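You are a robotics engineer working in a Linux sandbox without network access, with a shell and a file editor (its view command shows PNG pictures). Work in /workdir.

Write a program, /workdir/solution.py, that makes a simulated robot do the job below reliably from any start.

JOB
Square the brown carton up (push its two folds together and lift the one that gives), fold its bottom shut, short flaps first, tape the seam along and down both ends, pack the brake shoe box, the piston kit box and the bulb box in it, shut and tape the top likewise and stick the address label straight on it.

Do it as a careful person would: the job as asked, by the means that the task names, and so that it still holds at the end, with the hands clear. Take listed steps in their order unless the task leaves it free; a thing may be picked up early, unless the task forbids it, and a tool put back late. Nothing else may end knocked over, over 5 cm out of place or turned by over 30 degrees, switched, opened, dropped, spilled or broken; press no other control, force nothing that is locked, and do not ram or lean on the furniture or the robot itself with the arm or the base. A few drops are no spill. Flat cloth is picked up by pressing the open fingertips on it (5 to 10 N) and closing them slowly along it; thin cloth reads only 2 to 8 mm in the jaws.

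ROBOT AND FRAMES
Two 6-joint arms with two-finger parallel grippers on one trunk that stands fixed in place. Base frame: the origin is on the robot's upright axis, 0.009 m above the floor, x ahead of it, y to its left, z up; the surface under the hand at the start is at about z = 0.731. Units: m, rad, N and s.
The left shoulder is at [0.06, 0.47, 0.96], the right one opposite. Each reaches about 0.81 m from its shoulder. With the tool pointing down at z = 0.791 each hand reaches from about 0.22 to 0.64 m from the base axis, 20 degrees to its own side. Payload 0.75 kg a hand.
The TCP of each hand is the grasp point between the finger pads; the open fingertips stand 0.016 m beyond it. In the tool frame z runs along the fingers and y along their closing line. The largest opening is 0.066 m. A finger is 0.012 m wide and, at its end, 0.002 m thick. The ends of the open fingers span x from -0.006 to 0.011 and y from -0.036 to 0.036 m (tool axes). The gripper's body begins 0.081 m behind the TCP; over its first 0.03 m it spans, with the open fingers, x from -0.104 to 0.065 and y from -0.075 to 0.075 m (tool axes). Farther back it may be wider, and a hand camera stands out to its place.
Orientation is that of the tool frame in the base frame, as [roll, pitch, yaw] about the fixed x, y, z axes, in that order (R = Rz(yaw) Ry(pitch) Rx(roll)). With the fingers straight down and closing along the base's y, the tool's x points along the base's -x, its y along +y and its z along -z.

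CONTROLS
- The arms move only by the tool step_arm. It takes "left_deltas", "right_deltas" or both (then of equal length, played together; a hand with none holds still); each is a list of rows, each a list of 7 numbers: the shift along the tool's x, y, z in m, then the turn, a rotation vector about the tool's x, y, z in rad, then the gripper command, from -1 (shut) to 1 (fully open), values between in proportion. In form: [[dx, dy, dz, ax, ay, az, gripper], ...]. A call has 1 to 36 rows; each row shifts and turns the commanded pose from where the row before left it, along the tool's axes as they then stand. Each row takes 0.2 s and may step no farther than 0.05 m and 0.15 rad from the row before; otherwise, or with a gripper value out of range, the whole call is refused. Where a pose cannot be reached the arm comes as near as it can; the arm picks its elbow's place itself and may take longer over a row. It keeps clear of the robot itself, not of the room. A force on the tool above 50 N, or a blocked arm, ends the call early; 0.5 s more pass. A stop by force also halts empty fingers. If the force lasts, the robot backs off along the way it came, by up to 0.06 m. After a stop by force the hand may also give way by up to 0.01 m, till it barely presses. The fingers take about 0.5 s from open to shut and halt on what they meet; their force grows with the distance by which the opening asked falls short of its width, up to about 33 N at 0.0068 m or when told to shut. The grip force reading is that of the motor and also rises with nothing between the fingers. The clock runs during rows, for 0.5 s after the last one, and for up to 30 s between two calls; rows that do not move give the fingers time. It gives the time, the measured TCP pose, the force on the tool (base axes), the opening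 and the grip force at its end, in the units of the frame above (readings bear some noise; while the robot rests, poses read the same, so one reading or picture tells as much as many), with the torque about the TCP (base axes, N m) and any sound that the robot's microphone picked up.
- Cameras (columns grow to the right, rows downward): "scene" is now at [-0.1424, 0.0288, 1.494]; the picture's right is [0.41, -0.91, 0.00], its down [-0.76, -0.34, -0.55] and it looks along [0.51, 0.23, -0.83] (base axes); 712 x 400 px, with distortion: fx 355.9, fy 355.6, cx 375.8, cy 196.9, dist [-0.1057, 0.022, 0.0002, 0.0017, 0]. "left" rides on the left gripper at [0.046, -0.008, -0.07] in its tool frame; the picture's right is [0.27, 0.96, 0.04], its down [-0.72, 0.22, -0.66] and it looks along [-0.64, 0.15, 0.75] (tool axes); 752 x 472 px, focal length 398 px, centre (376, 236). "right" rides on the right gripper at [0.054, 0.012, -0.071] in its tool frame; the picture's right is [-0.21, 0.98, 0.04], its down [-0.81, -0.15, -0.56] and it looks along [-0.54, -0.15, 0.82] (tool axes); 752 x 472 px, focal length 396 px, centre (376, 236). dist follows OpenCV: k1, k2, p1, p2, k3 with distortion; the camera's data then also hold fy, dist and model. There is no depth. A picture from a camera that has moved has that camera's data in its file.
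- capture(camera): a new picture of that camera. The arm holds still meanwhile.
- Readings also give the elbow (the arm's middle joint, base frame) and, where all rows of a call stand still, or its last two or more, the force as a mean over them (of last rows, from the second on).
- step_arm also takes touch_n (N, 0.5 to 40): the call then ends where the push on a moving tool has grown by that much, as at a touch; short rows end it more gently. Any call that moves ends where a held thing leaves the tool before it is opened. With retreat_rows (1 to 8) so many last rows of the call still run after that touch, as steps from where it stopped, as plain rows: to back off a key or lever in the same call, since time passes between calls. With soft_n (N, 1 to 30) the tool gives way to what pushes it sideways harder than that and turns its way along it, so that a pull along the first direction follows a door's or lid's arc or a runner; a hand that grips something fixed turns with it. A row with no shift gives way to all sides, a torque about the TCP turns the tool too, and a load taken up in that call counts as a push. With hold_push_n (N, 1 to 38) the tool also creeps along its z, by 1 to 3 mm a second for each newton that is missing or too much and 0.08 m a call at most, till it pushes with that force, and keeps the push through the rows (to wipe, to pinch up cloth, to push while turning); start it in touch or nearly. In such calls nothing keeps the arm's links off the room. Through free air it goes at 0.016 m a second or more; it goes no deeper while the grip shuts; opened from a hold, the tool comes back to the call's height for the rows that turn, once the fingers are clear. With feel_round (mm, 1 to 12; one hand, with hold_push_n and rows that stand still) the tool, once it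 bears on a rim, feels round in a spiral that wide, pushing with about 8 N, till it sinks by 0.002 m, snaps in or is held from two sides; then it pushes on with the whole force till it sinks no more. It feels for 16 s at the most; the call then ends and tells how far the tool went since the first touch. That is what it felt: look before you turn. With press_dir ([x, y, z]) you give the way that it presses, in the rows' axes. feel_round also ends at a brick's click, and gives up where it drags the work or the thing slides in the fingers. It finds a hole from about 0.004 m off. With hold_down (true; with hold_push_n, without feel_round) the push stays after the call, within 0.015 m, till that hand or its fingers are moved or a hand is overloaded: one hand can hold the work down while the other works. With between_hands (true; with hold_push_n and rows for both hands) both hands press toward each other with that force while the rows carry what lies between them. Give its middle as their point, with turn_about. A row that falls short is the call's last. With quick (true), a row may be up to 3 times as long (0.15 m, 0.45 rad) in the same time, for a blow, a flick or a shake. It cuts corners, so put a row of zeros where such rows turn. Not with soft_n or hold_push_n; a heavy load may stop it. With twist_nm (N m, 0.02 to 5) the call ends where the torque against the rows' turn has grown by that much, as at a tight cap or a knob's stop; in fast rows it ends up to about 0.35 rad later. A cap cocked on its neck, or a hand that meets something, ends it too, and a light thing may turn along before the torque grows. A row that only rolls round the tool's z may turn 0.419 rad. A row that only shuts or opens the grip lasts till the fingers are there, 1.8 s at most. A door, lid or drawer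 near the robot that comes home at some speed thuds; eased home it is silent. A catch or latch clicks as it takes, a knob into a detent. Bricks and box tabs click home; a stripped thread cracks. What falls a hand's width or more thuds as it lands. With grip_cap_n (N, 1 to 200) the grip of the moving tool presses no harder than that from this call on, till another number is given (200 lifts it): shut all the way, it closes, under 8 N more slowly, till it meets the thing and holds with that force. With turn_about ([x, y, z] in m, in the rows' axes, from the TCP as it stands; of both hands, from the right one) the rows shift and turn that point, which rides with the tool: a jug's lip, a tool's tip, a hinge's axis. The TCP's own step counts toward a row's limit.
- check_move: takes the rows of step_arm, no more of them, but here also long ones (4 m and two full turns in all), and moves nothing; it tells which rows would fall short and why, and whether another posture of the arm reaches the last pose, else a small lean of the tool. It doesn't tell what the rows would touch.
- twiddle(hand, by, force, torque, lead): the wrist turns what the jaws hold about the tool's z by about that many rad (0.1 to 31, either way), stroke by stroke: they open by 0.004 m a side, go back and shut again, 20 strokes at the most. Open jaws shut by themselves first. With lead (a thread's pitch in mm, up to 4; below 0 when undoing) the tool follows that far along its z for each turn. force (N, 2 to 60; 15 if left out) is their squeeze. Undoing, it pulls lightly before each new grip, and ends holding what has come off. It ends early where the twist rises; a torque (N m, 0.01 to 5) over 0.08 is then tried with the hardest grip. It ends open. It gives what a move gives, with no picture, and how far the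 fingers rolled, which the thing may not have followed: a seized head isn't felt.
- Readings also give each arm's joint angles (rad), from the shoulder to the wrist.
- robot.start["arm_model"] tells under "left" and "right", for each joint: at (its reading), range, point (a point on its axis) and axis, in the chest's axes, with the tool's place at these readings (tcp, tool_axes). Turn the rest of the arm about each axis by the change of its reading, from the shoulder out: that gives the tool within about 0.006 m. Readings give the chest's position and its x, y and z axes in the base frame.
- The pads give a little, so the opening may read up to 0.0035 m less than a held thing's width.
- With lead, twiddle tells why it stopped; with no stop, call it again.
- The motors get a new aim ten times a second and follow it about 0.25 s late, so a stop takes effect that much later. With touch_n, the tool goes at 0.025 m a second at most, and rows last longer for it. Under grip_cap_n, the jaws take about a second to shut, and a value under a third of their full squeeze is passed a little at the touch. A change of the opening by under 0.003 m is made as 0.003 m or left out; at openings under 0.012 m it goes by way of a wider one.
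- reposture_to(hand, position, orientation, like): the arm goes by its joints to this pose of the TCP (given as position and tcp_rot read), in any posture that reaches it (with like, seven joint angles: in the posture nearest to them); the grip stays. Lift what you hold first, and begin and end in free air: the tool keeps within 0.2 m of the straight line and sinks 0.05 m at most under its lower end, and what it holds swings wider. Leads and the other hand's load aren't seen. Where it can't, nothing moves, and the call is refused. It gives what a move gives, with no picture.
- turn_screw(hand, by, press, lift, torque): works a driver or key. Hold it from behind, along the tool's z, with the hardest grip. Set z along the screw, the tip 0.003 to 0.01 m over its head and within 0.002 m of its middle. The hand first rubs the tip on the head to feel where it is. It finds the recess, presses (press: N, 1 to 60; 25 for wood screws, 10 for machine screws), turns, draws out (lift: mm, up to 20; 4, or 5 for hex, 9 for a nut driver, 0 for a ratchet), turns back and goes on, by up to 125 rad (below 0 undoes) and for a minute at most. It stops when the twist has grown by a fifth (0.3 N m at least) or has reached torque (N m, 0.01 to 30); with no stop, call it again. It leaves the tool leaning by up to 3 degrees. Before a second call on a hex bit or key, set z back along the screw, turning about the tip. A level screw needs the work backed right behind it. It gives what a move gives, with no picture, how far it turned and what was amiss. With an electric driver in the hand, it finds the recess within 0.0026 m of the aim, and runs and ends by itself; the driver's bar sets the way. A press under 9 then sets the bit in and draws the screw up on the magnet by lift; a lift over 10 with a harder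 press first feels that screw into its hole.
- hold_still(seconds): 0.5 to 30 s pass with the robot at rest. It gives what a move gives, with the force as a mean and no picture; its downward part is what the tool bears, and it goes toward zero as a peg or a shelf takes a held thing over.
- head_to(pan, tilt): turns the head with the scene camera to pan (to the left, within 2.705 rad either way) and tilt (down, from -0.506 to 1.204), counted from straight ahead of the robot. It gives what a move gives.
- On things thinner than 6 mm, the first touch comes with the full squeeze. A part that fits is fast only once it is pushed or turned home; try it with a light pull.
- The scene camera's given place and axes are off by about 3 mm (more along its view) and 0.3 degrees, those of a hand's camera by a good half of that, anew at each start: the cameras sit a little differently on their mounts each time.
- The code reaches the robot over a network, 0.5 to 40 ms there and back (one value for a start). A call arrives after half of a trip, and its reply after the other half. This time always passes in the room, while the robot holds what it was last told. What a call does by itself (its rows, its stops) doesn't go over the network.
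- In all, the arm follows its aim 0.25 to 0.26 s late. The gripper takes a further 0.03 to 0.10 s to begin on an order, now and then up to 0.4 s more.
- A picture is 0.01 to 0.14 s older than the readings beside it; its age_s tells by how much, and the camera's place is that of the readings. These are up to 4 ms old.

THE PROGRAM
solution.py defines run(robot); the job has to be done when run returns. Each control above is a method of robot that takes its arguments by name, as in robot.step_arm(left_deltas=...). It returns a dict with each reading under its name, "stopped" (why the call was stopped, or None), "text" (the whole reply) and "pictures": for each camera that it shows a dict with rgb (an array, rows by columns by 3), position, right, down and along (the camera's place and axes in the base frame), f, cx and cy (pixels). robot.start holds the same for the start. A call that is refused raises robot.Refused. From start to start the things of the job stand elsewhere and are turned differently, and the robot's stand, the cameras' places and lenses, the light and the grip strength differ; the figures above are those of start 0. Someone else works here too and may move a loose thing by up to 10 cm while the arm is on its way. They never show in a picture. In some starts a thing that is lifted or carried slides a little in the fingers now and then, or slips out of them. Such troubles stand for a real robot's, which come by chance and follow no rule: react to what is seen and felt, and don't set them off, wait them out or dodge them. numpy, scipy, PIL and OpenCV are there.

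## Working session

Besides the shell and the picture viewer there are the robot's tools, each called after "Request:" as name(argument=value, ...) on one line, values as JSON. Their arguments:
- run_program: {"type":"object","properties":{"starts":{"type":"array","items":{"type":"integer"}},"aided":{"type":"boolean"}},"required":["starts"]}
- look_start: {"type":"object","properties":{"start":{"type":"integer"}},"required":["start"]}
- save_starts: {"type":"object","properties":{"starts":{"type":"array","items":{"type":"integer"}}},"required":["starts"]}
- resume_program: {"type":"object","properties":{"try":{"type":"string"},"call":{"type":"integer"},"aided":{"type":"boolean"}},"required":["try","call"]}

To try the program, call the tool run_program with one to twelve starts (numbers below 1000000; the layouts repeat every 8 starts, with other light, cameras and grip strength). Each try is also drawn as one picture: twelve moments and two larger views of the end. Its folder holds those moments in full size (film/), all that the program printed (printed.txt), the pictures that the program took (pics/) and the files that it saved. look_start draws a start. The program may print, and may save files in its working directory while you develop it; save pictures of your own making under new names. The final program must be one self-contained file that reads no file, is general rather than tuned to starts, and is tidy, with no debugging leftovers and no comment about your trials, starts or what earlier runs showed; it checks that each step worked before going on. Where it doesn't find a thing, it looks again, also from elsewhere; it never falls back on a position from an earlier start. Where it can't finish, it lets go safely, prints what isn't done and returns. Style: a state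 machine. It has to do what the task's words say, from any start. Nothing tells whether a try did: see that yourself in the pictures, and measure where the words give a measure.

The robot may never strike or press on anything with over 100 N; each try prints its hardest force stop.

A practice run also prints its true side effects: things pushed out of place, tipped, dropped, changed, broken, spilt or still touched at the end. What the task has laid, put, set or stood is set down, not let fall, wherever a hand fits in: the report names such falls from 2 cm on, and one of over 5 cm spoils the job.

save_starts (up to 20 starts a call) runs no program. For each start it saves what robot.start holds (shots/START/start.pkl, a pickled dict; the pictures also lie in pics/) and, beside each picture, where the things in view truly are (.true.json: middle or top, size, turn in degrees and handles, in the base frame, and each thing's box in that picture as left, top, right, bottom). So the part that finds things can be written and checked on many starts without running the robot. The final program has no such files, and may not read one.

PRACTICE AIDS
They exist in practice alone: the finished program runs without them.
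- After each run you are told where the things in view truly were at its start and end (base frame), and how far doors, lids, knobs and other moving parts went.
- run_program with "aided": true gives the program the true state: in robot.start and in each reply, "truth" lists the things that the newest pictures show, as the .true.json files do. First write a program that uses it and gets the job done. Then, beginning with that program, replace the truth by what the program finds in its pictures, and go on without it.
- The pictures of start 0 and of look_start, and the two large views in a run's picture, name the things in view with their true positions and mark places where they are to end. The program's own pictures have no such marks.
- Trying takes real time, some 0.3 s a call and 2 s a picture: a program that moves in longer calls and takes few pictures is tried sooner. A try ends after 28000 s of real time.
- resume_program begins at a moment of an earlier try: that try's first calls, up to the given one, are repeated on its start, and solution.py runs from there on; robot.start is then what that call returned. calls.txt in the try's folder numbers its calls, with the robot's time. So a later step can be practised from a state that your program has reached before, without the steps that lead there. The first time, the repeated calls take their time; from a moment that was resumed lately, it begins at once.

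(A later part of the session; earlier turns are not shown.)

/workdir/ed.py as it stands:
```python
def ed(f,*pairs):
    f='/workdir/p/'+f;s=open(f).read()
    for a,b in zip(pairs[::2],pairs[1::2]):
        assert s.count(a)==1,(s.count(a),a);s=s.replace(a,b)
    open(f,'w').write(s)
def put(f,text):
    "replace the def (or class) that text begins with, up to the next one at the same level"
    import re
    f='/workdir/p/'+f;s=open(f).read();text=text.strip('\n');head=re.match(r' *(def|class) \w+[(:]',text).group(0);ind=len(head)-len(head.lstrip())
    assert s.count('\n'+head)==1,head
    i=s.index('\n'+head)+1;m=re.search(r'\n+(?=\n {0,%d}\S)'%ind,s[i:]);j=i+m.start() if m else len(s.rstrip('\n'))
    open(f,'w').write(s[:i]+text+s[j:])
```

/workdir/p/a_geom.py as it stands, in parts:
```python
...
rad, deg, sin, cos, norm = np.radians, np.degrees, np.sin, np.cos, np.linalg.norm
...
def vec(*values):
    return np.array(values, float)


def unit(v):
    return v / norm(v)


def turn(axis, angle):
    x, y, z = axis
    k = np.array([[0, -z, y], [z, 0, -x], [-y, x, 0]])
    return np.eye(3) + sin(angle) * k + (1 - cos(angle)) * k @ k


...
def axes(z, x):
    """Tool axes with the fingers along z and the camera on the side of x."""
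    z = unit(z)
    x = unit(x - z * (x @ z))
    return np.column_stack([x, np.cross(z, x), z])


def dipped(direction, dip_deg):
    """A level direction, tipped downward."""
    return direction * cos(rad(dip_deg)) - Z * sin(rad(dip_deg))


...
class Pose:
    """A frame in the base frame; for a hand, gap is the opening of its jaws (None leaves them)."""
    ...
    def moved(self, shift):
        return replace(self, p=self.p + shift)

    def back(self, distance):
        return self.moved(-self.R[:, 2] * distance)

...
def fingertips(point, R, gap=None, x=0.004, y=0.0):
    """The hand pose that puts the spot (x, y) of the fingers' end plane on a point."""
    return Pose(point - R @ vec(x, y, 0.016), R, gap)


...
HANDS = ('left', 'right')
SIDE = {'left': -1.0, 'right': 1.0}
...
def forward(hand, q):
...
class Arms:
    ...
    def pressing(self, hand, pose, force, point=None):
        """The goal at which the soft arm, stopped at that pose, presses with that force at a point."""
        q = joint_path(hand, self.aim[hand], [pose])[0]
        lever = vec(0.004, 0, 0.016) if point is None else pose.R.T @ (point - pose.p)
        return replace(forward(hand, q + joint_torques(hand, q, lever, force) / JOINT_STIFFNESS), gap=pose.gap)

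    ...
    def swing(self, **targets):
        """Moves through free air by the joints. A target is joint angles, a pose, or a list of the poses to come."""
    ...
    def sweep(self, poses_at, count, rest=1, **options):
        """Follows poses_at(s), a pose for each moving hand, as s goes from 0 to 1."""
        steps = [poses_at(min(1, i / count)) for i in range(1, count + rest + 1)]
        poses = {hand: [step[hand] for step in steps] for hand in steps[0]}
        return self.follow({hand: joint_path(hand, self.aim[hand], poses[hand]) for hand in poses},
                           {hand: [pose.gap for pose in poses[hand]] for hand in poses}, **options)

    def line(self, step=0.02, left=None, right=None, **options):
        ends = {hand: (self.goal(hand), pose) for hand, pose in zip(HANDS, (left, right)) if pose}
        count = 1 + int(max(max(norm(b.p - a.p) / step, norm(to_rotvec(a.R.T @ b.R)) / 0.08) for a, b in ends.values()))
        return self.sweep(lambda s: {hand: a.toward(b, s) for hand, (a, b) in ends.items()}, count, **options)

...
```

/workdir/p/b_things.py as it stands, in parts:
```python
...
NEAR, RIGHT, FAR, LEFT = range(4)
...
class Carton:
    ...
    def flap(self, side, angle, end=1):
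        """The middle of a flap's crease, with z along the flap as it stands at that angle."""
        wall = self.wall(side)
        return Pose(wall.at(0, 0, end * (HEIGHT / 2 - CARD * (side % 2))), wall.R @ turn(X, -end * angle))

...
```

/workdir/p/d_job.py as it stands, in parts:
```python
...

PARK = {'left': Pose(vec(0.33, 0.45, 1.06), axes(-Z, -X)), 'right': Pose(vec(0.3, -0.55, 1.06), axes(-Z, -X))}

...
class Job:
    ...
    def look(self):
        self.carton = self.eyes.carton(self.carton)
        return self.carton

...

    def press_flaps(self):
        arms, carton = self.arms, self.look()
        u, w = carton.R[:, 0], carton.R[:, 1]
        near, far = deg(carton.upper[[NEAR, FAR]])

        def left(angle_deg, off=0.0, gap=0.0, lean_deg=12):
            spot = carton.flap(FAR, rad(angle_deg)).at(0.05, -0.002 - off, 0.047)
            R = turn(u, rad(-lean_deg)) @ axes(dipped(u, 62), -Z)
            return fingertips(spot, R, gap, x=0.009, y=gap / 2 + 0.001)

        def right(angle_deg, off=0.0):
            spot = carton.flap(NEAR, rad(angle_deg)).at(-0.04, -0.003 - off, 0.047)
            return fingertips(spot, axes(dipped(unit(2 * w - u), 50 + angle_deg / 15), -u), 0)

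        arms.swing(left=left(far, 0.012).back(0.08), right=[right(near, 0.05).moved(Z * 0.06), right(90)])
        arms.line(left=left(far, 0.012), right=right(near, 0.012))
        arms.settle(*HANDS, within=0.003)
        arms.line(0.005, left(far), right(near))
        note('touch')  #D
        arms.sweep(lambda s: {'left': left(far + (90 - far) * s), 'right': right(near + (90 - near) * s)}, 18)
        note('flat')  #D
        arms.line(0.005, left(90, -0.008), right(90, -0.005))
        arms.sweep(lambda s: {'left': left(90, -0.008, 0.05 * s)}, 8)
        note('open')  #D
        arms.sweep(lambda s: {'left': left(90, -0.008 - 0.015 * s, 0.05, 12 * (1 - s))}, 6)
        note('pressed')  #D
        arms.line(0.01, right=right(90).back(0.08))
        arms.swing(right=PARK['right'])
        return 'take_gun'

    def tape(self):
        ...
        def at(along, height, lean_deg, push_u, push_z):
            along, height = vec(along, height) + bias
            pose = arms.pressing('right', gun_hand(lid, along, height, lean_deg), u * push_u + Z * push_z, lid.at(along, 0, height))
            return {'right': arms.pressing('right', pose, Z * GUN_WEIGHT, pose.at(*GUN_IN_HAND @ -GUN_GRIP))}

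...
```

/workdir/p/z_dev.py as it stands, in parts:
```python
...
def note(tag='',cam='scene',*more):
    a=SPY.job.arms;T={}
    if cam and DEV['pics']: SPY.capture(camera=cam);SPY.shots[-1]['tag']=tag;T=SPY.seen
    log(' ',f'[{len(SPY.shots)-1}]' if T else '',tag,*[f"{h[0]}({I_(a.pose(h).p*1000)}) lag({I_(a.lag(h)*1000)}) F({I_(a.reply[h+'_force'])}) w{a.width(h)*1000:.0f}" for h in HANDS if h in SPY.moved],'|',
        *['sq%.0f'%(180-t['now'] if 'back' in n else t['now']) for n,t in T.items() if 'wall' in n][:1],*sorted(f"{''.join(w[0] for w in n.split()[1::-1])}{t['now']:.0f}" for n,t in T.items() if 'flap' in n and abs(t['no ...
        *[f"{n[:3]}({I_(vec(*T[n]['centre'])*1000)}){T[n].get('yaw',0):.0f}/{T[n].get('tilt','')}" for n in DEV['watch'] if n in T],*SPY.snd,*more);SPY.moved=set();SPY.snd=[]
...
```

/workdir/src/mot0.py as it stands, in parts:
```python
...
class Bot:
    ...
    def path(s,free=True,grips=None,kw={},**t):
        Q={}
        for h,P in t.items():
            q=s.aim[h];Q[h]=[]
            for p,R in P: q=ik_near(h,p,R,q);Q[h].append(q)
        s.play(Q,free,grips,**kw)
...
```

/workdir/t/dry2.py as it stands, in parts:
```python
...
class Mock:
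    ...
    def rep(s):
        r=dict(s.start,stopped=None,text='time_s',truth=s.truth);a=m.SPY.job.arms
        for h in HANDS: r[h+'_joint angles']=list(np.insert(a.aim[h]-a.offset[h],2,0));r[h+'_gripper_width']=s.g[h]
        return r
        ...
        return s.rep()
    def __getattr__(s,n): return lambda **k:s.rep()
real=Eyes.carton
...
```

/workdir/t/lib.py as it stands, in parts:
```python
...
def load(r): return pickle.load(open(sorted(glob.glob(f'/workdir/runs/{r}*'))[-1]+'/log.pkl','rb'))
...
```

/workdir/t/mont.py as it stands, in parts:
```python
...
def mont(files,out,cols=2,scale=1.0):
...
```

View /workdir/t/a.png

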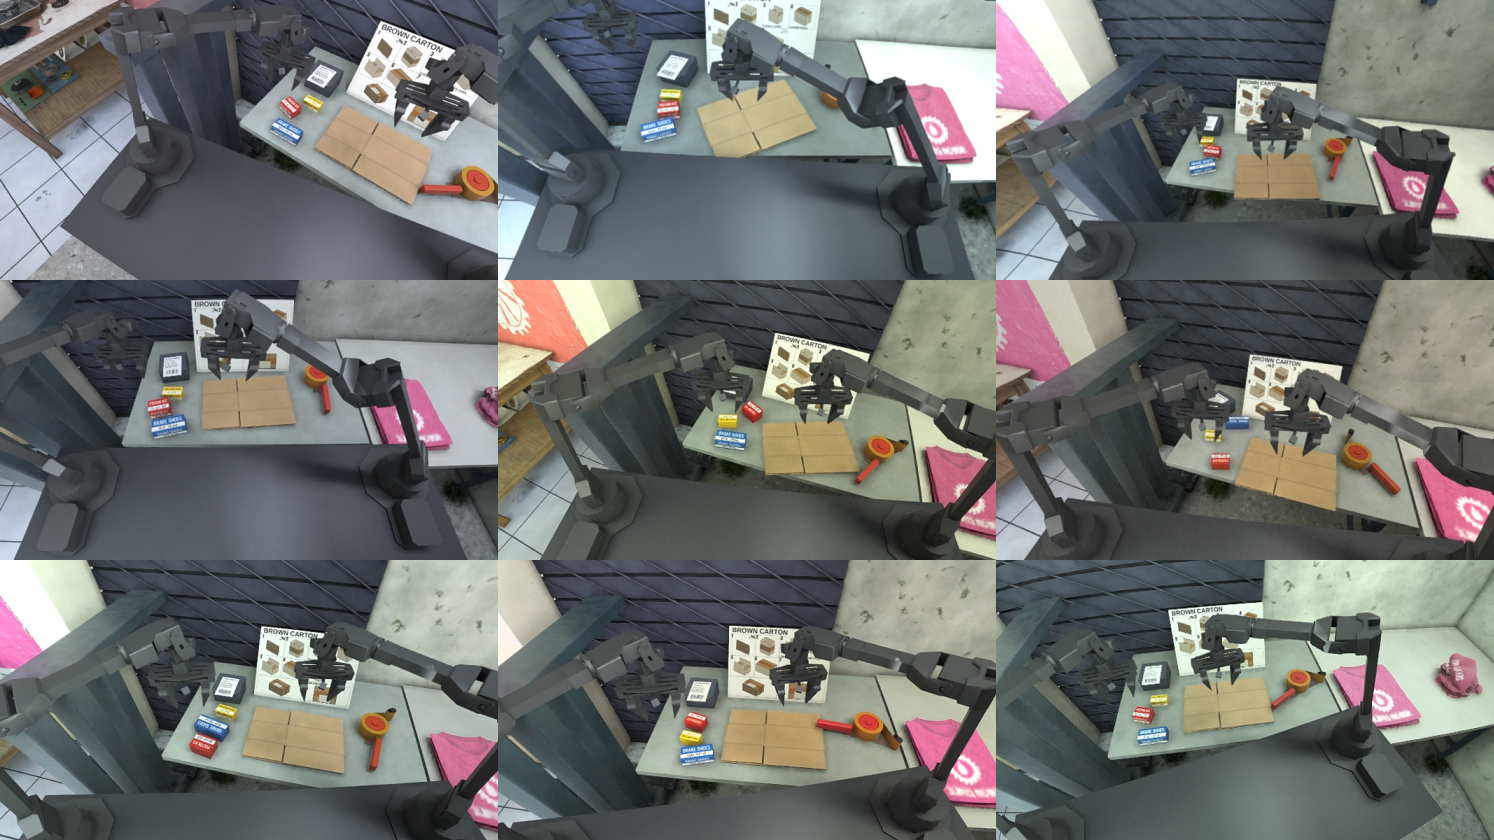

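View /workdir/runs/059_start0/film.png

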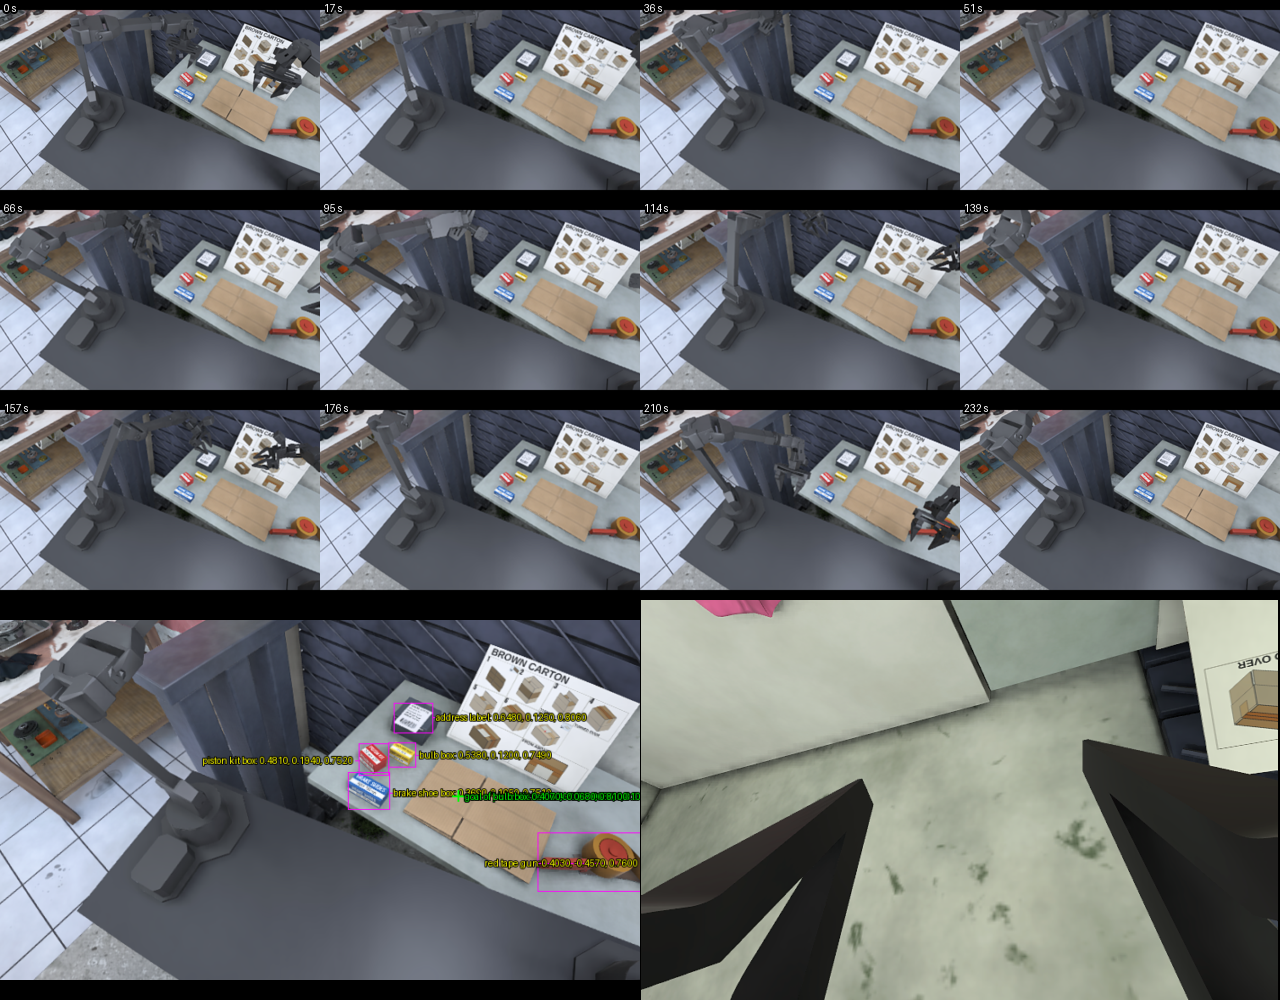

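```bash
cd /workdir && cat > /tmp/e.py <<'E'
from ed import *
ed('d_job.py',"PARK = {'left': Pose(vec(0.33, 0.45, 1.06), axes(-Z, -X)), 'right': Pose(vec(0.3, -0.55, 1.06), axes(-Z, -X))}","PARK = {hand: Pose(vec(0.33, -0.35 * SIDE[hand], 1.12), axes(-Z, -X)) for hand in HANDS}")
s=open('t/dry2.py').read()
s=s.replace("    def __getattr__(s,n)","""    def reposture_to(s,hand,like,**k):
        s.q[hand]=np.delete(like,2);s.cmd[hand]=forward(hand,s.q[hand]);return s.rep()
    def __getattr__(s,n)""")
open('t/dry2.py','w').write(s)
E
PYTHONPATH=. python3 /tmp/e.py; ./mk2 && python3 t/dry2.py
```

```text
square call 5 right limit/jump 2 [ 58.  40.  33.   5. 105.  43.] 0.01
dry ok 152
```

Request:
run_program(starts=[3], aided=true)

```text
start 3: the program ran to its end; ended at 251 s after 167 calls; force stops 0; side effects: pa carton back bottom is still touched; pa gun is still touched; picture: runs/060_start3/film.png
truly, at the start (base frame, m): brown carton middle [0.428, 0.043, 0.735], turned -87.0 degrees; brake shoe box middle [0.302, 0.265, 0.755], turned -77.0 degrees; brown carton inside top [0.383, 0.041, 0.811], turned -87.0 degrees; piston kit box middle [0.388, 0.317, 0.757], turned -77.0 degrees; bulb box middle [0.465, 0.276, 0.753], turned -92.0 degrees; address label middle [0.573, 0.283, 0.808], turned -82.0 degrees; label feeder middle [0.598, 0.287, 0.77], turned -82.0 degrees; brown carton left bottom flap middle [0.341, 0.074, 0.741], turned to 0.0 degrees (shut 90.0, open 0.0); brown carton front bottom flap middle [0.339, 0.038, 0.735], turned to 0.0 degrees (shut 90.0, open 0.0); brown carton back bottom flap middle [0.348, -0.111, 0.744], turned to 0.0 degrees (shut 90.0, open 0.0); brown carton left wall middle [0.426, 0.078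, 0.741], turned to 2.0 degrees (shut 90.0, open 0.0); brown carton back wall middle [0.436, -0.106, 0.744], turned to 178.0 degrees (shut 90.0, open 0.0); brown carton left top flap middle [0.511, 0.083, 0.741], turned to 0.0 degrees (shut 90.0, open 0.0); brown carton front top flap middle [0.517, 0.048, 0.735], turned to 0.0 degrees (shut 90.0, open 0.0); brown carton back top flap middle [0.525, -0.101, 0.744], turned to 0.0 degrees (shut 90.0, open 0.0)
truly, at the end (base frame, m): brown carton middle [0.3, -0.064, 0.903], turned -59.0 degrees; brake shoe box middle [0.302, 0.265, 0.755], turned -77.0 degrees; piston kit box middle [0.388, 0.317, 0.757], turned -77.0 degrees; bulb box middle [0.465, 0.276, 0.753], turned -92.0 degrees; address label middle [0.573, 0.283, 0.808], turned -82.0 degrees; brown carton back bottom flap middle [0.409, -0.002, 0.917], turned to 90.3 degrees (shut 90.0, open 0.0); brown carton left bottom flap middle [0.336, 0.043, 0.919], turned to 90.0 degrees (shut 90.0, open 0.0); brown carton front bottom flap middle [0.339, -0.033, 0.969], turned to 44.1 degrees (shut 90.0, open 0.0); red tape gun middle [0.373, -0.124, 1.201], turned -107.0 degrees; brown carton left wall middle [0.308, 0.066, 0.871], turned to 88.1 degrees (shut 90.0, open 0.0); brown carton left top flap middle [0.29, 0.045, 0.79], turned to 2.3 degrees (shut 90.0, open 0.0); brown carton front top flap middle [0.285, -0.081, 0.818], turned to 7.8 degrees (shut 90.0, open 0.0); brown carton right top flap middle [0.404, -0.145, 0.81], turned to -1.3 degrees (shut 90.0, open 0.0); carton leaflet middle [0.701, -0.019, 0.866], turned -90.0 degrees; label feeder middle [0.598, 0.287, 0.77], turned -82.0 degrees
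truly, parts that move: brown carton left bottom flap turns from 90 (shut) to 0 (open) degrees: 0 at the start, 0 to 136.2 on the way, 90 at the end; brown carton front bottom flap turns from 90 (shut) to 0 (open) degrees: 0 at the start, 0 to 77.7 on the way, 44.1 at the end; brown carton back bottom flap turns from 90 (shut) to 0 (open) degrees: 0 at the start, 0 to 90.3 on the way, 90.3 at the end; brown carton left wall turns from 90 (shut) to 0 (open) degrees: 2 at the start, 2 to 135 on the way, 88.1 at the end; brown carton back wall turns from 90 (shut) to 0 (open) degrees: 178 at the start, 45 to 178 on the way, 91.9 at the end; brown carton left top flap turns from 90 (shut) to 0 (open) degrees: 0 at the start, 0 to 2.4 on the way, 2.3 at the end; brown carton front top flap turns from 90 (shut) to 0 (open) degrees: 0 at the start, -0.3 to 18.7 on the way, 7.8 at the end; brown carton back top flap turns from 90 (shut) to 0 (open) degrees: 0 at the start, -0.3 to 16.3 on the way, 11.1 at the end
```

```bash
cd /workdir && ./L | sed 's/sq90 bb90 bf90 bl90 br90//; s/[lr]([-0-9,]*) lag/lag/g; s/ F([-0-9,]*) w[0-9]*//g'
```

```text
== 0 prepare call 0 t=0
== 1 square call 3 t=3
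  [0] look | sq2 bro(428,43,735)-87/0
  [1] up lag(1,-2,-2) lag(-12,32,11) | sq12 bro(428,54,735)-87/0
  [2] 96 lag(2,0,3) lag(-2,0,-5) | sq98 bro(431,-29,746)-87/6
  [3] 145 lag(2,1,2) lag(-7,2,-24) | sq135 bro(435,-22,735)-86/0
== 2 stand call 24 t=46
  [4] look lag(-1,1,2) | sq81 bro(435,-22,735)-87/0
  [5]  lag(-2,-7,-1) lag(-1,8,2) | sq80 bro(436,-21,735)-87/0
  [6]  lag(-6,-8,3) lag(-5,8,8) | sq80 bro(410,-20,825)-87/1
  [7]  lag(2,-3,4) lag(-9,13,-3) | sq88 bro(326,-130,899)-52/90
  [8]  lag(3,0,-3) lag(-11,12,-11) | sq88 bro(328,-132,859)-51/90
  [9]  lag(-1,0,1) lag(1,0,-1) | sq88 bro(326,-131,859)-51/90
== 3 fold_short call 42 t=75
  [10] look lag(0,0,0) lag(0,0,5) | sq88 bro(326,-131,859)-51/90
  [11] 0 lag(0,-2,0) lag(-1,0,-1) | sq88 bro(326,-131,860)-51/90
  [12] 35 lag(2,-2,-2) lag(-9,8,-3) | sq88 bl30 br22 bro(326,-131,859)-51/90
  [13] 55 lag(5,1,-2) lag(-9,5,-5) | sq88 bl50 br43 bro(325,-132,859)-51/90
  [14] 70 lag(7,2,-5) lag(-9,5,-8) | sq88 bl64 br57 bro(325,-132,859)-51/90
  [15] 100 lag(5,3,-8) lag(-5,1,-10) | sq88 bl92 br88 bro(325,-132,859)-51/90
  [16] 142 lag(2,4,-7) lag(-1,-5,-10) | sq88 bl136 br127 bro(326,-131,859)-51/90
  [17] 65 lag(0,0,2) lag(-1,-2,-8) | sq89 bl72 br66 bro(326,-131,859)-51/90
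  [18] look lag(2,0,0) lag(1,1,0) | sq89 bl72 br66 bro(326,-131,859)-51/90
== 4 fold_long call 65 t=104
  [19] look | sq89 bl72 br66 bro(326,-131,859)-51/90
  [20] held lag(0,2,-1) lag(4,-5,-6) | sq88 bl100 br94 tf2 bro(324,-134,860)-51/90
  [21] 44 lag(-3,-1,-5) | sq88 bb38 bl102 br95 tf2 bro(323,-133,859)-51/90
== 5 press_flaps call 86 t=147
  [22] look lag(1,0,-1) lag(0,1,0) | sq89 bb34 bl84 br86 tf2 bro(332,-138,859)-48/90
  [23] touch lag(-1,-1,-4) lag(0,1,0) | sq89 bb34 bl84 br86 tf2 bro(332,-138,859)-48/90
  [24] flat lag(-9,-4,-9) lag(-1,-3,-14) | sq89 bb82 bf56 bl89 tb16 bro(348,-122,859)-48/91
  [25] open lag(-34,-26,-8) lag(-1,-2,-15) | sq89 bb87 bf65 bl89 tb14 tf2 bro(346,-124,859)-48/91
  [26] pressed lag(-38,-26,-24) | sq89 bb90 bf76 bl90 tb11 tf5 bro(342,-127,859)-48/90
== 6 take_gun call 100 t=168
  [27] look lag(3,1,0) | sq88 bb90 bf78 bl90 tb3 tf18 bro(325,-143,855)-47/88
  [28] grip lag(-1,0,-1) | sq88 bb90 bf77 bl90 tb3 tf18 bro(325,-143,855)-47/88
== 7 tape call 108 t=184
  [29] look lag(2,2,10) | sq88 bb90 bf78 bl90 tb3 tf18 bro(325,-143,855)-47/88
  [30] 142,-48,-30,0,0 lag(1,0,3) | sq88 bb90 bf78 bl90 tb3 tf18 bro(325,-143,855)-47/88 roller 143,0,-46 e -1,1,-4,7,-10,5
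  [31] 126,-48,-30,-4,0 lag(-4,8,10) | sq88 bb90 bf78 bl90 tb3 tf18 bro(325,-143,855)-47/88 roller 129,-2,-53 e 18,-14,-1,10,-9,34
  [32] 126,-48,-30,-5,0 lag(-3,7,8) | sq88 bb90 bf78 bl90 tb3 tf18 bro(325,-143,855)-47/88 roller 128,-2,-52 e 14,-9,-4,2,-10,47
  [33] 126,-48,-30,-5,0 lag(-3,8,8) | sq88 bb90 bf78 bl90 tb3 tf18 bro(325,-143,855)-47/88 roller 128,-2,-52 e 15,-9,-3,5,-10,46
  [34] 126,-5,-30,-5,0 lag(-3,8,13) | sq88 bb90 bf78 bl90 tb3 tf18 bro(325,-143,855)-47/88 rip roller 129,-2,-13 e 15,-15,-6,9,-10,51
  [35] 124,5,-30,-5,0 lag(-3,7,12) | sq88 bb90 bf78 bl90 tb3 tf18 bro(325,-143,855)-47/88 rip roller 128,-2,-3 e 14,-12,-8,6,-10,64
  [36] 124,10,-30,-5,0 lag(-3,7,12) | sq88 bb90 bf78 bl90 tb3 tf18 bro(325,-143,855)-47/88 roller 127,-2,1 e 14,-14,-6,9,-10,61
  [37] 124,15,-30,-5,0 lag(-2,5,7) | sq88 bb90 bf78 bl90 tb3 tf18 bro(325,-143,855)-47/88 roller 118,0,17 e 9,-6,-6,6,-8,17
  [38] 110,16,-29,-2,0 lag(-3,7,9) | sq88 bb90 bf78 bl90 tb3 tf18 bro(325,-143,855)-47/88 roller 118,0,16 e 13,-12,-6,0,-1,35
  [39] 103,12,-28,0,-8 lag(-3,9,-9) | sq88 bb90 bf78 bl90 tb3 tf19 bro(324,-144,855)-47/88 roller 120,-3,11 e 16,12,3,-11,2,-1
  [40] 70,12,-15,0,-10 lag(-5,14,-20) | sq88 bb90 bf78 bl90 tb3 tf19 bro(324,-144,855)-47/88 roller 107,-3,10 e 28,32,7,-11,0,62
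  STOP 136 stopped in row 7 (left hand): the held thing left the tool; the commanded pose is now the measured one
  [41] hold lag(-3,12,-46) | sq87 bb90 bf44 bl90 tb14 tf8 tl2 bro(359,-87,888)-23/96 snap
  [42] 0,12,8,0,-10 lag(-2,6,5) | sq87 bb90 bf44 bl90 tb14 tf8 tl2 bro(365,-86,889)-21/96 roller 11,-11,-6 e 6,5,-14,-23,-3,28
  [43] -60,12,25,0,-10 lag(-1,4,3) | sq87 bb90 bf44 bl90 tb12 tf8 tl2 bro(335,-78,896)-38/102 roller -58,-11,-18 e -1,5,-8,-26,3,19
  [44] -105,12,40,0,-8 lag(0,3,1) | sq87 bb90 bf44 bl90 tb12 tf8 tl2 bro(322,-74,899)-45/104 roller -107,-10,-17 e -3,6,-6,-19,0,5
  [45] -128,10,46,0,-5 lag(-1,1,2) | sq87 bb90 bf44 bl90 tb12 tf8 tl2 bro(316,-72,900)-48/105 roller -131,-5,-15 e -1,-1,0,-17,2,-7
  [46] -128,-2,50,0,0 lag(1,1,0) | sq87 bb90 bf44 bl90 tb12 tf8 tl2 bro(314,-71,900)-50/105 roller -129,1,-11 e -3,4,0,-13,-2,-8
  [47] -126,-4,56,5,0 lag(2,0,0) | sq88 bb90 bf44 bl90 tb12 tf8 tl2 bro(314,-71,900)-50/105 roller -115,1,-11 e -6,1,4,-19,-2,-8
  [48] -126,-12,58,7,0 lag(5,-2,-4) | sq88 bb90 bf44 bl90 tb12 tf8 tl2 bro(314,-71,900)-50/105 roller -104,2,-14 e -11,4,12,-20,-2,-3
  [49] -126,-30,58,7,0 lag(5,-1,-3) | sq88 bb90 bf44 bl90 tb12 tf8 tl2 bro(314,-69,902)-51/106 roller -98,1,-32 e -11,7,3,-13,0,-1
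  [50] -126,-48,58,9,0 lag(9,-2,-4) | sq88 bb90 bf44 bl90 tb11 tf8 tl2 bro(308,-64,905)-56/108 roller -96,0,-49 e -17,6,2,-9,1,-5
  [51] -126,-48,40,6,0 lag(2,0,13) | sq88 bb90 bf44 bl90 tb11 tf8 tl2 bro(299,-60,906)-61/109 roller -93,-1,-65 e -7,-19,-3,-15,1,-6
  [52] -134,-48,25,5,0 lag(3,-2,8) | sq88 bb90 bf44 bl90 tb11 tf8 tl2 bro(301,-62,905)-59/108 roller -105,1,-63 e -9,-13,-1,-9,1,-4
  [53] -152,-48,15,0,0 lag(0,0,7) | sq88 bb90 bf44 bl90 tb11 tf8 tl2 bro(302,-62,905)-59/109 roller -134,1,-63 e -2,-10,1,-15,-1,16
  [54] -172,80,15,0,0 lag(1,-2,10) | sq88 bb90 bf44 bl90 tb11 tf8 tl2 bro(300,-63,903)-59/108 roller -157,-1,62 e -5,-14,-2,-19,5,3
  [55] 0,150,15,0,0 lag(1,-1,6) | sq88 bb90 bf44 bl90 tb11 tf8 tl2 bro(300,-64,903)-59/108 roller 15,-3,135 e -9,-2,-8,-57,13,47
== 8 done call 167 t=251
```

```bash
cd /workdir && cat > /tmp/e.py <<'E'
from ed import *
put('d_job.py','''
    def press_flaps(self):
        arms, carton = self.arms, self.look()
        u, w = carton.R[:, 0], carton.R[:, 1]
        near, far = deg(carton.upper[[NEAR, FAR]])

        def pin(angle_deg, off=0.0):
            spot = carton.flap(FAR, rad(angle_deg)).at(-0.06, -0.003 - off, 0.04)
            return fingertips(spot, turn(u, rad(-10)) @ axes(dipped(-u, 68), -Z), 0, x=0.008)

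        def hook(angle_deg, off=0.0):
            spot = carton.flap(NEAR, rad(angle_deg)).at(-0.05, -0.002 - off, 0.048)
            return fingertips(spot, axes(dipped(u, 64), -Z), 0.052, x=0.009, y=-0.027)

        arms.swing(right=pin(far, 0.012).back(0.08), left=hook(near, 0.02).back(0.08))
        arms.line(right=pin(far, 0.012))
        arms.line(0.005, right=pin(far))
        arms.sweep(lambda s: {'right': pin(far + (90 - far) * s)}, 10)
        arms.line(0.004, right=arms.pressing('right', pin(90), -Z * 10))
        note('pinned')  #D
        arms.line(0.01, hook(near, 0.02))
        arms.line(0.005, hook(near))
        arms.sweep(lambda s: {'left': hook(near + (90 - near) * s)}, 18)
        note('flat')  #D
        arms.line(0.004, arms.pressing('left', hook(90), -Z * 14))
        note('pressed')  #D
        arms.line(0.01, right=pin(90).back(0.08))
        arms.swing(right=PARK['right'])
        return 'take_gun'
''')
E
PYTHONPATH=. python3 /tmp/e.py; ./mk2 -r 060 -i 5 && python3 t/dry2.py
cat > LL <<'E'
#!/bin/bash
/workdir/L $1 | sed 's/sq90 bb90 bf90 bl90 br90//; s/[lr]([-0-9,]*) lag/lag/g; s/ F([-0-9,]*) w[0-9]*//g'
E
chmod +x LL
```

```text
resume 060_start3 call 86 press_flaps
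EXCEPTION
ate)()
                 ~~~~~~~~~~~~~~~~~~~~~~~~~^^
  File "/workdir/solution.py", line 546, in press_flaps
    arms.swing(right=pin(far, 0.012).back(0.08), left=hook(near, 0.02).back(0.08))
    ~~~~~~~~~~^^^^^^^^^^^^^^^^^^^^^^^^^^^^^^^^^^^^^^^^^^^^^^^^^^^^^^^^^^^^^^^^^^^^
  File "/workdir/solution.py", line 250, in swing
    target = best_posture(hand, target)
  File "/workdir/solution.py", line 160, in best_posture
    return max(postures(hand, poses[0]), key=merit)
               ~~~~~~~~^^^^^^^^^^^^^^^^
  File "/workdir/solution.py", line 132, in postures
    raise Trouble(f'the {hand} hand cannot reach {pose.p.round(3)}')
sol.Trouble: the right hand cannot reach [ 0.504 -0.117  1.041]

 86
```

Request:
resume_program(try="060_start3", call=86, aided=true)

```text
start 3: the program ran to its end; ended at 147 s after 1 calls; force stops 0; side effects: none; picture: runs/061_start3/film.png
truly, at the start (base frame, m): brown carton middle [0.428, 0.043, 0.735], turned -87.0 degrees; brake shoe box middle [0.302, 0.265, 0.755], turned -77.0 degrees; brown carton inside top [0.383, 0.041, 0.811], turned -87.0 degrees; piston kit box middle [0.388, 0.317, 0.757], turned -77.0 degrees; bulb box middle [0.465, 0.276, 0.753], turned -92.0 degrees; address label middle [0.573, 0.283, 0.808], turned -82.0 degrees; label feeder middle [0.598, 0.287, 0.77], turned -82.0 degrees; brown carton left bottom flap middle [0.341, 0.074, 0.741], turned to 0.0 degrees (shut 90.0, open 0.0); brown carton front bottom flap middle [0.339, 0.038, 0.735], turned to 0.0 degrees (shut 90.0, open 0.0); brown carton back bottom flap middle [0.348, -0.111, 0.744], turned to 0.0 degrees (shut 90.0, open 0.0); brown carton left wall middle [0.426, 0.078, 0.741], turned to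 2.0 degrees (shut 90.0, open 0.0); brown carton back wall middle [0.436, -0.106, 0.744], turned to 178.0 degrees (shut 90.0, open 0.0); brown carton left top flap middle [0.511, 0.083, 0.741], turned to 0.0 degrees (shut 90.0, open 0.0); brown carton front top flap middle [0.517, 0.048, 0.735], turned to 0.0 degrees (shut 90.0, open 0.0); brown carton back top flap middle [0.525, -0.101, 0.744], turned to 0.0 degrees (shut 90.0, open 0.0)
truly, at the end (base frame, m): brown carton middle [0.332, -0.138, 0.859], turned -48.0 degrees; brake shoe box middle [0.302, 0.265, 0.755], turned -77.0 degrees; brown carton inside top [0.389, -0.086, 0.904], turned -48.0 degrees; piston kit box middle [0.388, 0.317, 0.757], turned -77.0 degrees; bulb box middle [0.465, 0.276, 0.753], turned -92.0 degrees; address label middle [0.573, 0.283, 0.808], turned -82.0 degrees; brown carton front bottom flap middle [0.332, -0.138, 0.948], turned to 0.5 degrees (shut 90.0, open 0.0); brown carton right bottom flap middle [0.44, -0.141, 0.909], turned to 86.3 degrees (shut 90.0, open 0.0); brown carton right wall middle [0.465, -0.169, 0.859], turned to 89.1 degrees (shut 90.0, open 0.0); brown carton back bottom flap middle [0.431, -0.05, 0.942], turned to 33.8 degrees (shut 90.0, open 0.0); brown carton left bottom flap middle [0.339, -0.032, 0.91], turned to 83.9 degrees (shut 90.0, open 0.0); brown carton front top flap middle [0.333, -0.137, 0.771], turned to 1.8 degrees (shut 90.0, open 0.0); brown carton right top flap middle [0.465, -0.169, 0.774], turned to 0.0 degrees (shut 90.0, open 0.0); red tape gun middle [0.512, -0.348, 0.762], turned -6.0 degrees; brown carton back wall middle [0.447, -0.036, 0.859], turned to 90.9 degrees (shut 90.0, open 0.0); brown carton left wall middle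 [0.314, -0.004, 0.859], turned to 89.1 degrees (shut 90.0, open 0.0)
truly, parts that move: brown carton left bottom flap turns from 90 (shut) to 0 (open) degrees: 0 at the start, 0 to 136.2 on the way, 83.9 at the end; brown carton front bottom flap turns from 90 (shut) to 0 (open) degrees: 0 at the start, 0 to 0.5 on the way, 0.5 at the end; brown carton back bottom flap turns from 90 (shut) to 0 (open) degrees: 0 at the start, 0 to 70.7 on the way, 33.8 at the end; brown carton left wall turns from 90 (shut) to 0 (open) degrees: 2 at the start, 2 to 135 on the way, 89.1 at the end; brown carton back wall turns from 90 (shut) to 0 (open) degrees: 178 at the start, 45 to 178 on the way, 90.9 at the end; brown carton left top flap turns from 90 (shut) to 0 (open) degrees: 0 at the start, 0 to 0 on the way, 0 at the end; brown carton front top flap turns from 90 (shut) to 0 (open) degrees: 0 at the start, -0.3 to 2.8 on the way, 1.8 at the end; brown carton back top flap turns from 90 (shut) to 0 (open) degrees: 0 at the start, -0.3 to 0.9 on the way, 0.8 at the end
EXCEPTION
```

```bash
cd /workdir && ./LL
```

```text
== 0 press_flaps call 86 t=147
  [0] look | sq89 bb34 bl84 br86 tf2 bro(332,-138,859)-48/90
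.state = getattr(self, self.state)()
                 ~~~~~~~~~~~~~~~~~~~~~~~~~^^
  File "solution.py", line 546, in press_flaps
    arms.swing(right=pin(far, 0.012).back(0.08), left=hook(near, 0.02).back(0.08))
    ~~~~~~~~~~^^^^^^^^^^^^^^^^^^^^^^^^^^^^^^^^^^^^^^^^^^^^^^^^^^^^^^^^^^^^^^^^^^^^
  File "solution.py", line 250, in swing
    target = best_posture(hand, target)
  File "solution.py", line 160, in best_posture
    return max(postures(hand, poses[0]), key=merit)
               ~~~~~~~~^^^^^^^^^^^^^^^^
  File "solution.py", line 132, in postures
    raise Trouble(f'the {hand} hand cannot reach {pose.p.round(3)}')
<run_path>.Trouble: the right hand cannot reach [ 0.512 -0.098  1.042]
```

```bash
cd /workdir && cat > /tmp/e.py <<'E'
from ed import *
put('d_job.py','''
    def press_flaps(self):
        arms, carton = self.arms, self.look()
        u, w = carton.R[:, 0], carton.R[:, 1]
        near, far = deg(carton.upper[[NEAR, FAR]])

        def left(angle_deg, off=0.0, gap=0.0, lean_deg=12):
            spot = carton.flap(FAR, rad(angle_deg)).at(0.05, -0.002 - off, 0.047)
            R = turn(u, rad(-lean_deg)) @ axes(dipped(u, 62), -Z)
            return fingertips(spot, R, gap, x=0.009, y=gap / 2 + 0.001)

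        def right(angle_deg, off=0.0):
            spot = carton.flap(NEAR, rad(angle_deg)).at(-0.02, -0.003 - off, 0.047)
            return fingertips(spot, axes(dipped(unit(2 * w - u), 45 + angle_deg / 7), -u), 0)

        arms.swing(left=left(far, 0.012).back(0.08), right=[right(near, 0.05).moved(Z * 0.06), right(90)])
        arms.line(left=left(far, 0.012), right=right(near, 0.012))
        arms.line(0.005, left(far), right(near, 0.002))
        arms.sweep(lambda s: {'left': left(far + (90 - far) * s)}, 11)
        arms.line(0.004, arms.pressing('left', left(90), -Z * 10))
        note('pinned')  #D
        arms.sweep(lambda s: {'right': right(near + (90 - near) * s, -0.004)}, 18)
        arms.line(0.004, left(90, -0.005), arms.pressing('right', right(90), -Z * 7))
        note('flat')  #D
        arms.sweep(lambda s: {'left': left(90, -0.005, 0.052 * s)}, 8)
        note('open')  #D
        arms.line(0.004, arms.pressing('left', left(90, 0, 0.052, 0), -Z * 14))
        note('pressed')  #D
        arms.line(0.01, right=right(90).back(0.08))
        arms.swing(right=PARK['right'])
        return 'take_gun'
''')
E
PYTHONPATH=. python3 /tmp/e.py; ./mk2 -r 060 -i 5 && python3 t/dry2.py
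```

```text
resume 060_start3 call 86 press_flaps
dry ok 162
```

Request:
resume_program(try="060_start3", call=86, aided=true)

```text
start 3: the program ran to its end; ended at 256 s after 83 calls; force stops 0; side effects: pa carton back bottom is still touched; pa gun is still touched; picture: runs/062_start3/film.png
truly, at the start (base frame, m): brown carton middle [0.428, 0.043, 0.735], turned -87.0 degrees; brake shoe box middle [0.302, 0.265, 0.755], turned -77.0 degrees; brown carton inside top [0.383, 0.041, 0.811], turned -87.0 degrees; piston kit box middle [0.388, 0.317, 0.757], turned -77.0 degrees; bulb box middle [0.465, 0.276, 0.753], turned -92.0 degrees; address label middle [0.573, 0.283, 0.808], turned -82.0 degrees; label feeder middle [0.598, 0.287, 0.77], turned -82.0 degrees; brown carton left bottom flap middle [0.341, 0.074, 0.741], turned to 0.0 degrees (shut 90.0, open 0.0); brown carton front bottom flap middle [0.339, 0.038, 0.735], turned to 0.0 degrees (shut 90.0, open 0.0); brown carton back bottom flap middle [0.348, -0.111, 0.744], turned to 0.0 degrees (shut 90.0, open 0.0); brown carton left wall middle [0.426, 0.078, 0.741], turned to 2.0 degrees (shut 90.0, open 0.0); brown carton back wall middle [0.436, -0.106, 0.744], turned to 178.0 degrees (shut 90.0, open 0.0); brown carton left top flap middle [0.511, 0.083, 0.741], turned to 0.0 degrees (shut 90.0, open 0.0); brown carton front top flap middle [0.517, 0.048, 0.735], turned to 0.0 degrees (shut 90.0, open 0.0); brown carton back top flap middle [0.525, -0.101, 0.744], turned to 0.0 degrees (shut 90.0, open 0.0)
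truly, at the end (base frame, m): brown carton middle [0.333, -0.141, 0.859], turned -46.0 degrees; brake shoe box middle [0.302, 0.265, 0.755], turned -77.0 degrees; brown carton inside top [0.388, -0.087, 0.904], turned -46.0 degrees; piston kit box middle [0.388, 0.317, 0.757], turned -77.0 degrees; bulb box middle [0.465, 0.276, 0.753], turned -92.0 degrees; address label middle [0.573, 0.283, 0.808], turned -82.0 degrees; brown carton left bottom flap middle [0.337, -0.037, 0.906], turned to 89.9 degrees (shut 90.0, open 0.0); red tape gun middle [0.396, -0.103, 1.203], turned -55.0 degrees; brown carton back bottom flap middle [0.418, -0.064, 0.91], turned to 90.2 degrees (shut 90.0, open 0.0); brown carton left wall middle [0.312, -0.008, 0.859], turned to 88.3 degrees (shut 90.0, open 0.0); brown carton front bottom flap middle [0.36, -0.114, 0.91], turned to 90.2 degrees (shut 90.0, open 0.0); brown carton left top flap middle [0.312, -0.008, 0.774], turned to 0.0 degrees (shut 90.0, open 0.0); brown carton right bottom flap middle [0.441, -0.141, 0.906], turned to 89.9 degrees (shut 90.0, open 0.0); brown carton right wall middle [0.467, -0.169, 0.859], turned to 88.3 degrees (shut 90.0, open 0.0); brown carton front top flap middle [0.336, -0.138, 0.77], turned to 6.1 degrees (shut 90.0, open 0.0); carton leaflet middle [0.701, -0.019, 0.866], turned -90.0 degrees
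truly, parts that move: brown carton left bottom flap turns from 90 (shut) to 0 (open) degrees: 0 at the start, 0 to 90 on the way, 89.9 at the end; brown carton front bottom flap turns from 90 (shut) to 0 (open) degrees: 0 at the start, 0 to 90.3 on the way, 90.2 at the end; brown carton back bottom flap turns from 90 (shut) to 0 (open) degrees: 0 at the start, 0 to 90.3 on the way, 90.2 at the end; brown carton left wall turns from 90 (shut) to 0 (open) degrees: 2 at the start, 2 to 89.1 on the way, 88.3 at the end; brown carton back wall turns from 90 (shut) to 0 (open) degrees: 178 at the start, 90.9 to 178 on the way, 91.7 at the end; brown carton left top flap turns from 90 (shut) to 0 (open) degrees: 0 at the start, 0 to 0 on the way, 0 at the end; brown carton front top flap turns from 90 (shut) to 0 (open) degrees: 0 at the start, 0 to 6.1 on the way, 6.1 at the end; brown carton back top flap turns from 90 (shut) to 0 (open) degrees: 0 at the start, 0 to 7.3 on the way, 4.5 at the end
```

```bash
cd /workdir && ./LL
```

```text
== 0 press_flaps call 86 t=147
  [0] look | sq89 bb34 bl84 br86 tf2 bro(332,-138,859)-48/90
  [1] pinned lag(-4,3,-20) lag(1,1,0) | sq89 bb90 bl90 br90 tb2 tf4 bro(328,-139,861)-48/90
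  [2] flat lag(-7,-3,-9) lag(-1,-2,-8) | sq88 bb87 bf89 bl90 br90 tf3 bro(337,-137,859)-46/90
  [3] open lag(-9,-6,-8) | sq88 bb86 bf90 bl90 br90 tf3 bro(336,-138,859)-46/90
  [4] pressed lag(-13,-1,-26) | sq88 bb90 bf90 bl90 br90 tf3 bro(336,-138,859)-46/90
== 1 take_gun call 102 t=173
  [5] look lag(2,1,3) | sq88 bb90 bf90 bl90 br90 tf5 bro(334,-140,859)-46/90
  [6] grip lag(0,0,0) | sq88 bb90 bf90 bl90 br90 tf6 bro(333,-140,859)-46/90
== 2 tape call 111 t=191
  [7] look lag(3,1,9) | sq88 bb90 bf90 bl90 br90 tf6 bro(333,-140,859)-46/90
  [8] 142,-48,-30,0,0 lag(3,0,4) | sq88 bb90 bf90 bl90 br90 tf6 bro(333,-140,859)-46/90 roller 141,-1,-46 e -1,4,-12,3,-7,9
  [9] 126,-48,-30,-4,0 lag(-3,8,11) | sq88 bb90 bf90 bl90 br90 tf6 bro(333,-140,859)-46/90 roller 128,-2,-54 e 16,-15,-7,1,-1,44
  [10] 126,-48,-30,-5,0 lag(-3,8,10) | sq88 bb90 bf90 bl90 br90 tf6 bro(333,-140,859)-46/90 roller 128,-2,-54 e 16,-13,-7,3,-4,53
  [11] 126,-48,-30,-5,0 lag(-3,8,10) | sq88 bb90 bf90 bl90 br90 tf6 bro(333,-140,859)-46/90 roller 128,-2,-54 e 16,-12,-7,3,-5,53
  [12] 126,-5,-30,-5,0 lag(-3,7,14) | sq88 bb90 bf90 bl90 br90 tf6 bro(333,-140,859)-46/90 rip roller 128,-3,-13 e 15,-14,-6,16,-14,45
  [13] 124,5,-30,-5,0 lag(-4,9,14) | sq88 bb90 bf90 bl90 br90 tf6 bro(333,-140,859)-46/90 rip roller 127,-3,-5 e 18,-18,-9,8,-1,62
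  [14] 124,10,-30,-5,0 lag(-3,7,8) | sq88 bb90 bf90 bl90 br90 tf6 bro(333,-140,859)-46/90 rip roller 121,-1,10 e 15,-9,-4,11,-2,26
  [15] 124,15,-30,-5,0 lag(0,1,10) | sq88 bb90 bf90 bl90 br90 tf6 bro(333,-140,859)-46/90 roller 110,-1,17 e 4,-12,-6,16,1,-4
  [16] 110,16,-29,-2,0 lag(-1,1,11) | sq88 bb90 bf90 bl90 br90 tf6 bro(333,-140,859)-46/90 roller 106,-1,18 e 2,-12,-6,9,-9,-4
  [17] 103,12,-28,0,-8 lag(-1,2,-5) | sq88 bb90 bf90 bl90 br90 tf6 bro(333,-140,859)-46/90 roller 105,-3,12 e 1,6,1,-14,0,-47
  [18] 70,12,-15,0,-10 lag(0,3,-11) | sq88 bb90 bf90 bl90 br90 tf6 bro(333,-140,859)-46/90 rip roller 74,-4,11 e 6,16,5,-1,4,-51
  [19] hold lag(0,4,-26) | sq88 bb90 bf90 bl90 br90 tf6 bro(333,-140,859)-46/90
  [20] 0,12,8,0,-10 lag(0,3,-12) | sq88 bb90 bf90 bl90 br90 tf6 bro(332,-140,859)-46/90 rip, rip roller 5,-2,11 e 6,20,3,9,3,-7
  [21] -60,12,25,0,-10 lag(-2,4,-12) | sq88 bb90 bf90 bl90 br90 tf6 bro(332,-140,859)-46/90 rip, rip roller -53,-2,11 e 6,18,2,8,7,31
  [22] -105,12,40,0,-8 lag(-1,2,-9) | sq88 bb90 bf90 bl90 br90 tf6 bro(332,-140,859)-46/90 rip roller -100,-3,10 e 1,11,3,2,9,46
  [23] -128,10,46,0,-5 lag(-1,2,5) | sq88 bb90 bf90 bl90 br90 tf6 bro(332,-140,859)-46/90 roller -132,-6,-5 e 1,2,-9,-13,-5,-18
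  [24] -128,-2,50,0,0 lag(0,1,4) | sq88 bb90 bf90 bl90 br90 tf6 bro(332,-141,859)-46/90 roller -130,0,-2 e -2,-2,-4,-11,-3,-18
  [25] -126,-4,56,5,0 lag(3,1,1) | sq88 bb90 bf90 bl90 br90 tf6 bro(332,-141,859)-46/90 roller -118,1,0 e -6,6,-5,-10,-6,-36
  [26] -126,-12,58,7,0 lag(12,-5,-9) | sq88 bb90 bf90 bl90 br90 tf6 bro(332,-141,859)-46/90 roller -116,6,3 e -18,9,9,11,-6,-33
  [27] -126,-30,58,7,0 lag(11,-3,0) | sq88 bb90 bf90 bl90 br90 tf6 bro(332,-141,859)-46/90 rip roller -113,2,-27 e -18,2,-2,3,-3,-53
  [28] -126,-48,58,9,0 lag(12,-3,0) | sq88 bb90 bf90 bl90 br90 tf6 bro(333,-141,859)-46/90 rip roller -107,1,-47 e -19,4,-5,4,-7,-69
  [29] -126,-48,40,6,0 lag(7,-4,8) | sq88 bb90 bf90 bl90 br90 tf6 bro(333,-141,859)-46/90 snap roller -104,2,-50 e -13,-14,2,0,-6,-36
  [30] -134,-48,25,5,0 lag(8,-3,4) | sq88 bb90 bf90 bl90 br90 tf6 bro(333,-141,859)-46/90 roller -114,0,-47 e -18,-4,0,-11,-2,-25
  [31] -152,-48,15,0,0 lag(0,-1,11) | sq88 bb90 bf90 bl90 br90 tf6 bro(333,-141,859)-46/90 roller -137,-1,-54 e -1,-15,-4,-4,-6,-9
  [32] -172,80,15,0,0 lag(-2,-3,12) | sq88 bb90 bf90 bl90 br90 tf6 bro(333,-141,859)-46/90 roller -155,1,73 e 1,-16,-4,-12,1,-5
  [33] 0,150,15,0,0 lag(-2,-2,10) | sq88 bb90 bf90 bl90 br90 tf6 bro(333,-141,859)-46/90 roller 14,-1,144 e -1,-11,-7,-50,2,34
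== 3 done call 169 t=256
```

```bash
cd /workdir && cat > /tmp/m.py <<'E'
import json,glob,numpy as np,cv2
S=520;ims=[]
for L in range(8):
    im=np.full((400,560,3),255,np.uint8);px=lambda p:(int(235-p[1]*S),int(450-p[0]*S))
    for x in np.arange(0.2,0.81,0.1): cv2.line(im,px((x,.5)),px((x,-.7)),(225,)*3);cv2.putText(im,'%.1f'%x,(0,px((x,0))[1]),0,0.35,(0,0,0))
    for y in np.arange(-0.6,0.41,0.1): cv2.line(im,px((0,y)),px((1,y)),(225,)*3);cv2.putText(im,'%.1f'%y,(px((0,y))[0],395),0,0.35,(0,0,0))
    cv2.line(im,px((0.17,.5)),px((0.17,-.7)),(0,0,0));cv2.circle(im,px((0.06,0.47)),int(0.58*S),(0,160,0));cv2.circle(im,px((0.06,-0.47)),int(0.58*S),(0,160,0))
    def rect(c,yaw,a,b,col,o=(0,0)):
        u=np.array([np.cos(np.radians(yaw)),np.sin(np.radians(yaw))]);w=np.array([-u[1],u[0]]);c=np.array(c[:2])+u*o[0]+w*o[1]
        cv2.polylines(im,[np.array([px(c+u*a/2*i+w*b/2*j) for i,j in((1,1),(1,-1),(-1,-1),(-1,1))])],True,col,1,cv2.LINE_AA)
    for st in(L,L+8):
        T={t['name']:t for f in glob.glob(f'shots/{st}/pics/*.true.json') for t in json.load(open(f))['things']}
        for n,t in T.items():
            if n=='brown carton': rect(t['centre'],t['yaw'],0.37,0.253,(60,120,170),(0.075,0))
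            elif n in('brake shoe box','piston kit box','bulb box','label feeder','address label','carton leaflet'): rect(t['centre'],t['yaw'],*t['size'][:2],{'br':(255,0,0),'pi':(0,0,255),'bu':(0,190,220)}.get(n[:2],(0,0,0)))
            elif 'gun' in n: rect(t['centre'],t['yaw'],0.306,0.125,(0,100,255))
    rect((0.39,-0.085),-50,0.228,0.158,(200,0,200));rect((0.28,-0.055),-90,0.228,0.158,(200,200,0))
    cv2.putText(im,str(L),(500,20),0,0.6,(0,0,0));ims.append(cv2.resize(im,None,fx=0.72,fy=0.72,interpolation=cv2.INTER_AREA))
import sys;sys.path.insert(0,'t');from mont import mont;mont(ims,'t/a.png',4)
E
python3 /tmp/m.py
```

```text
(no output)
```

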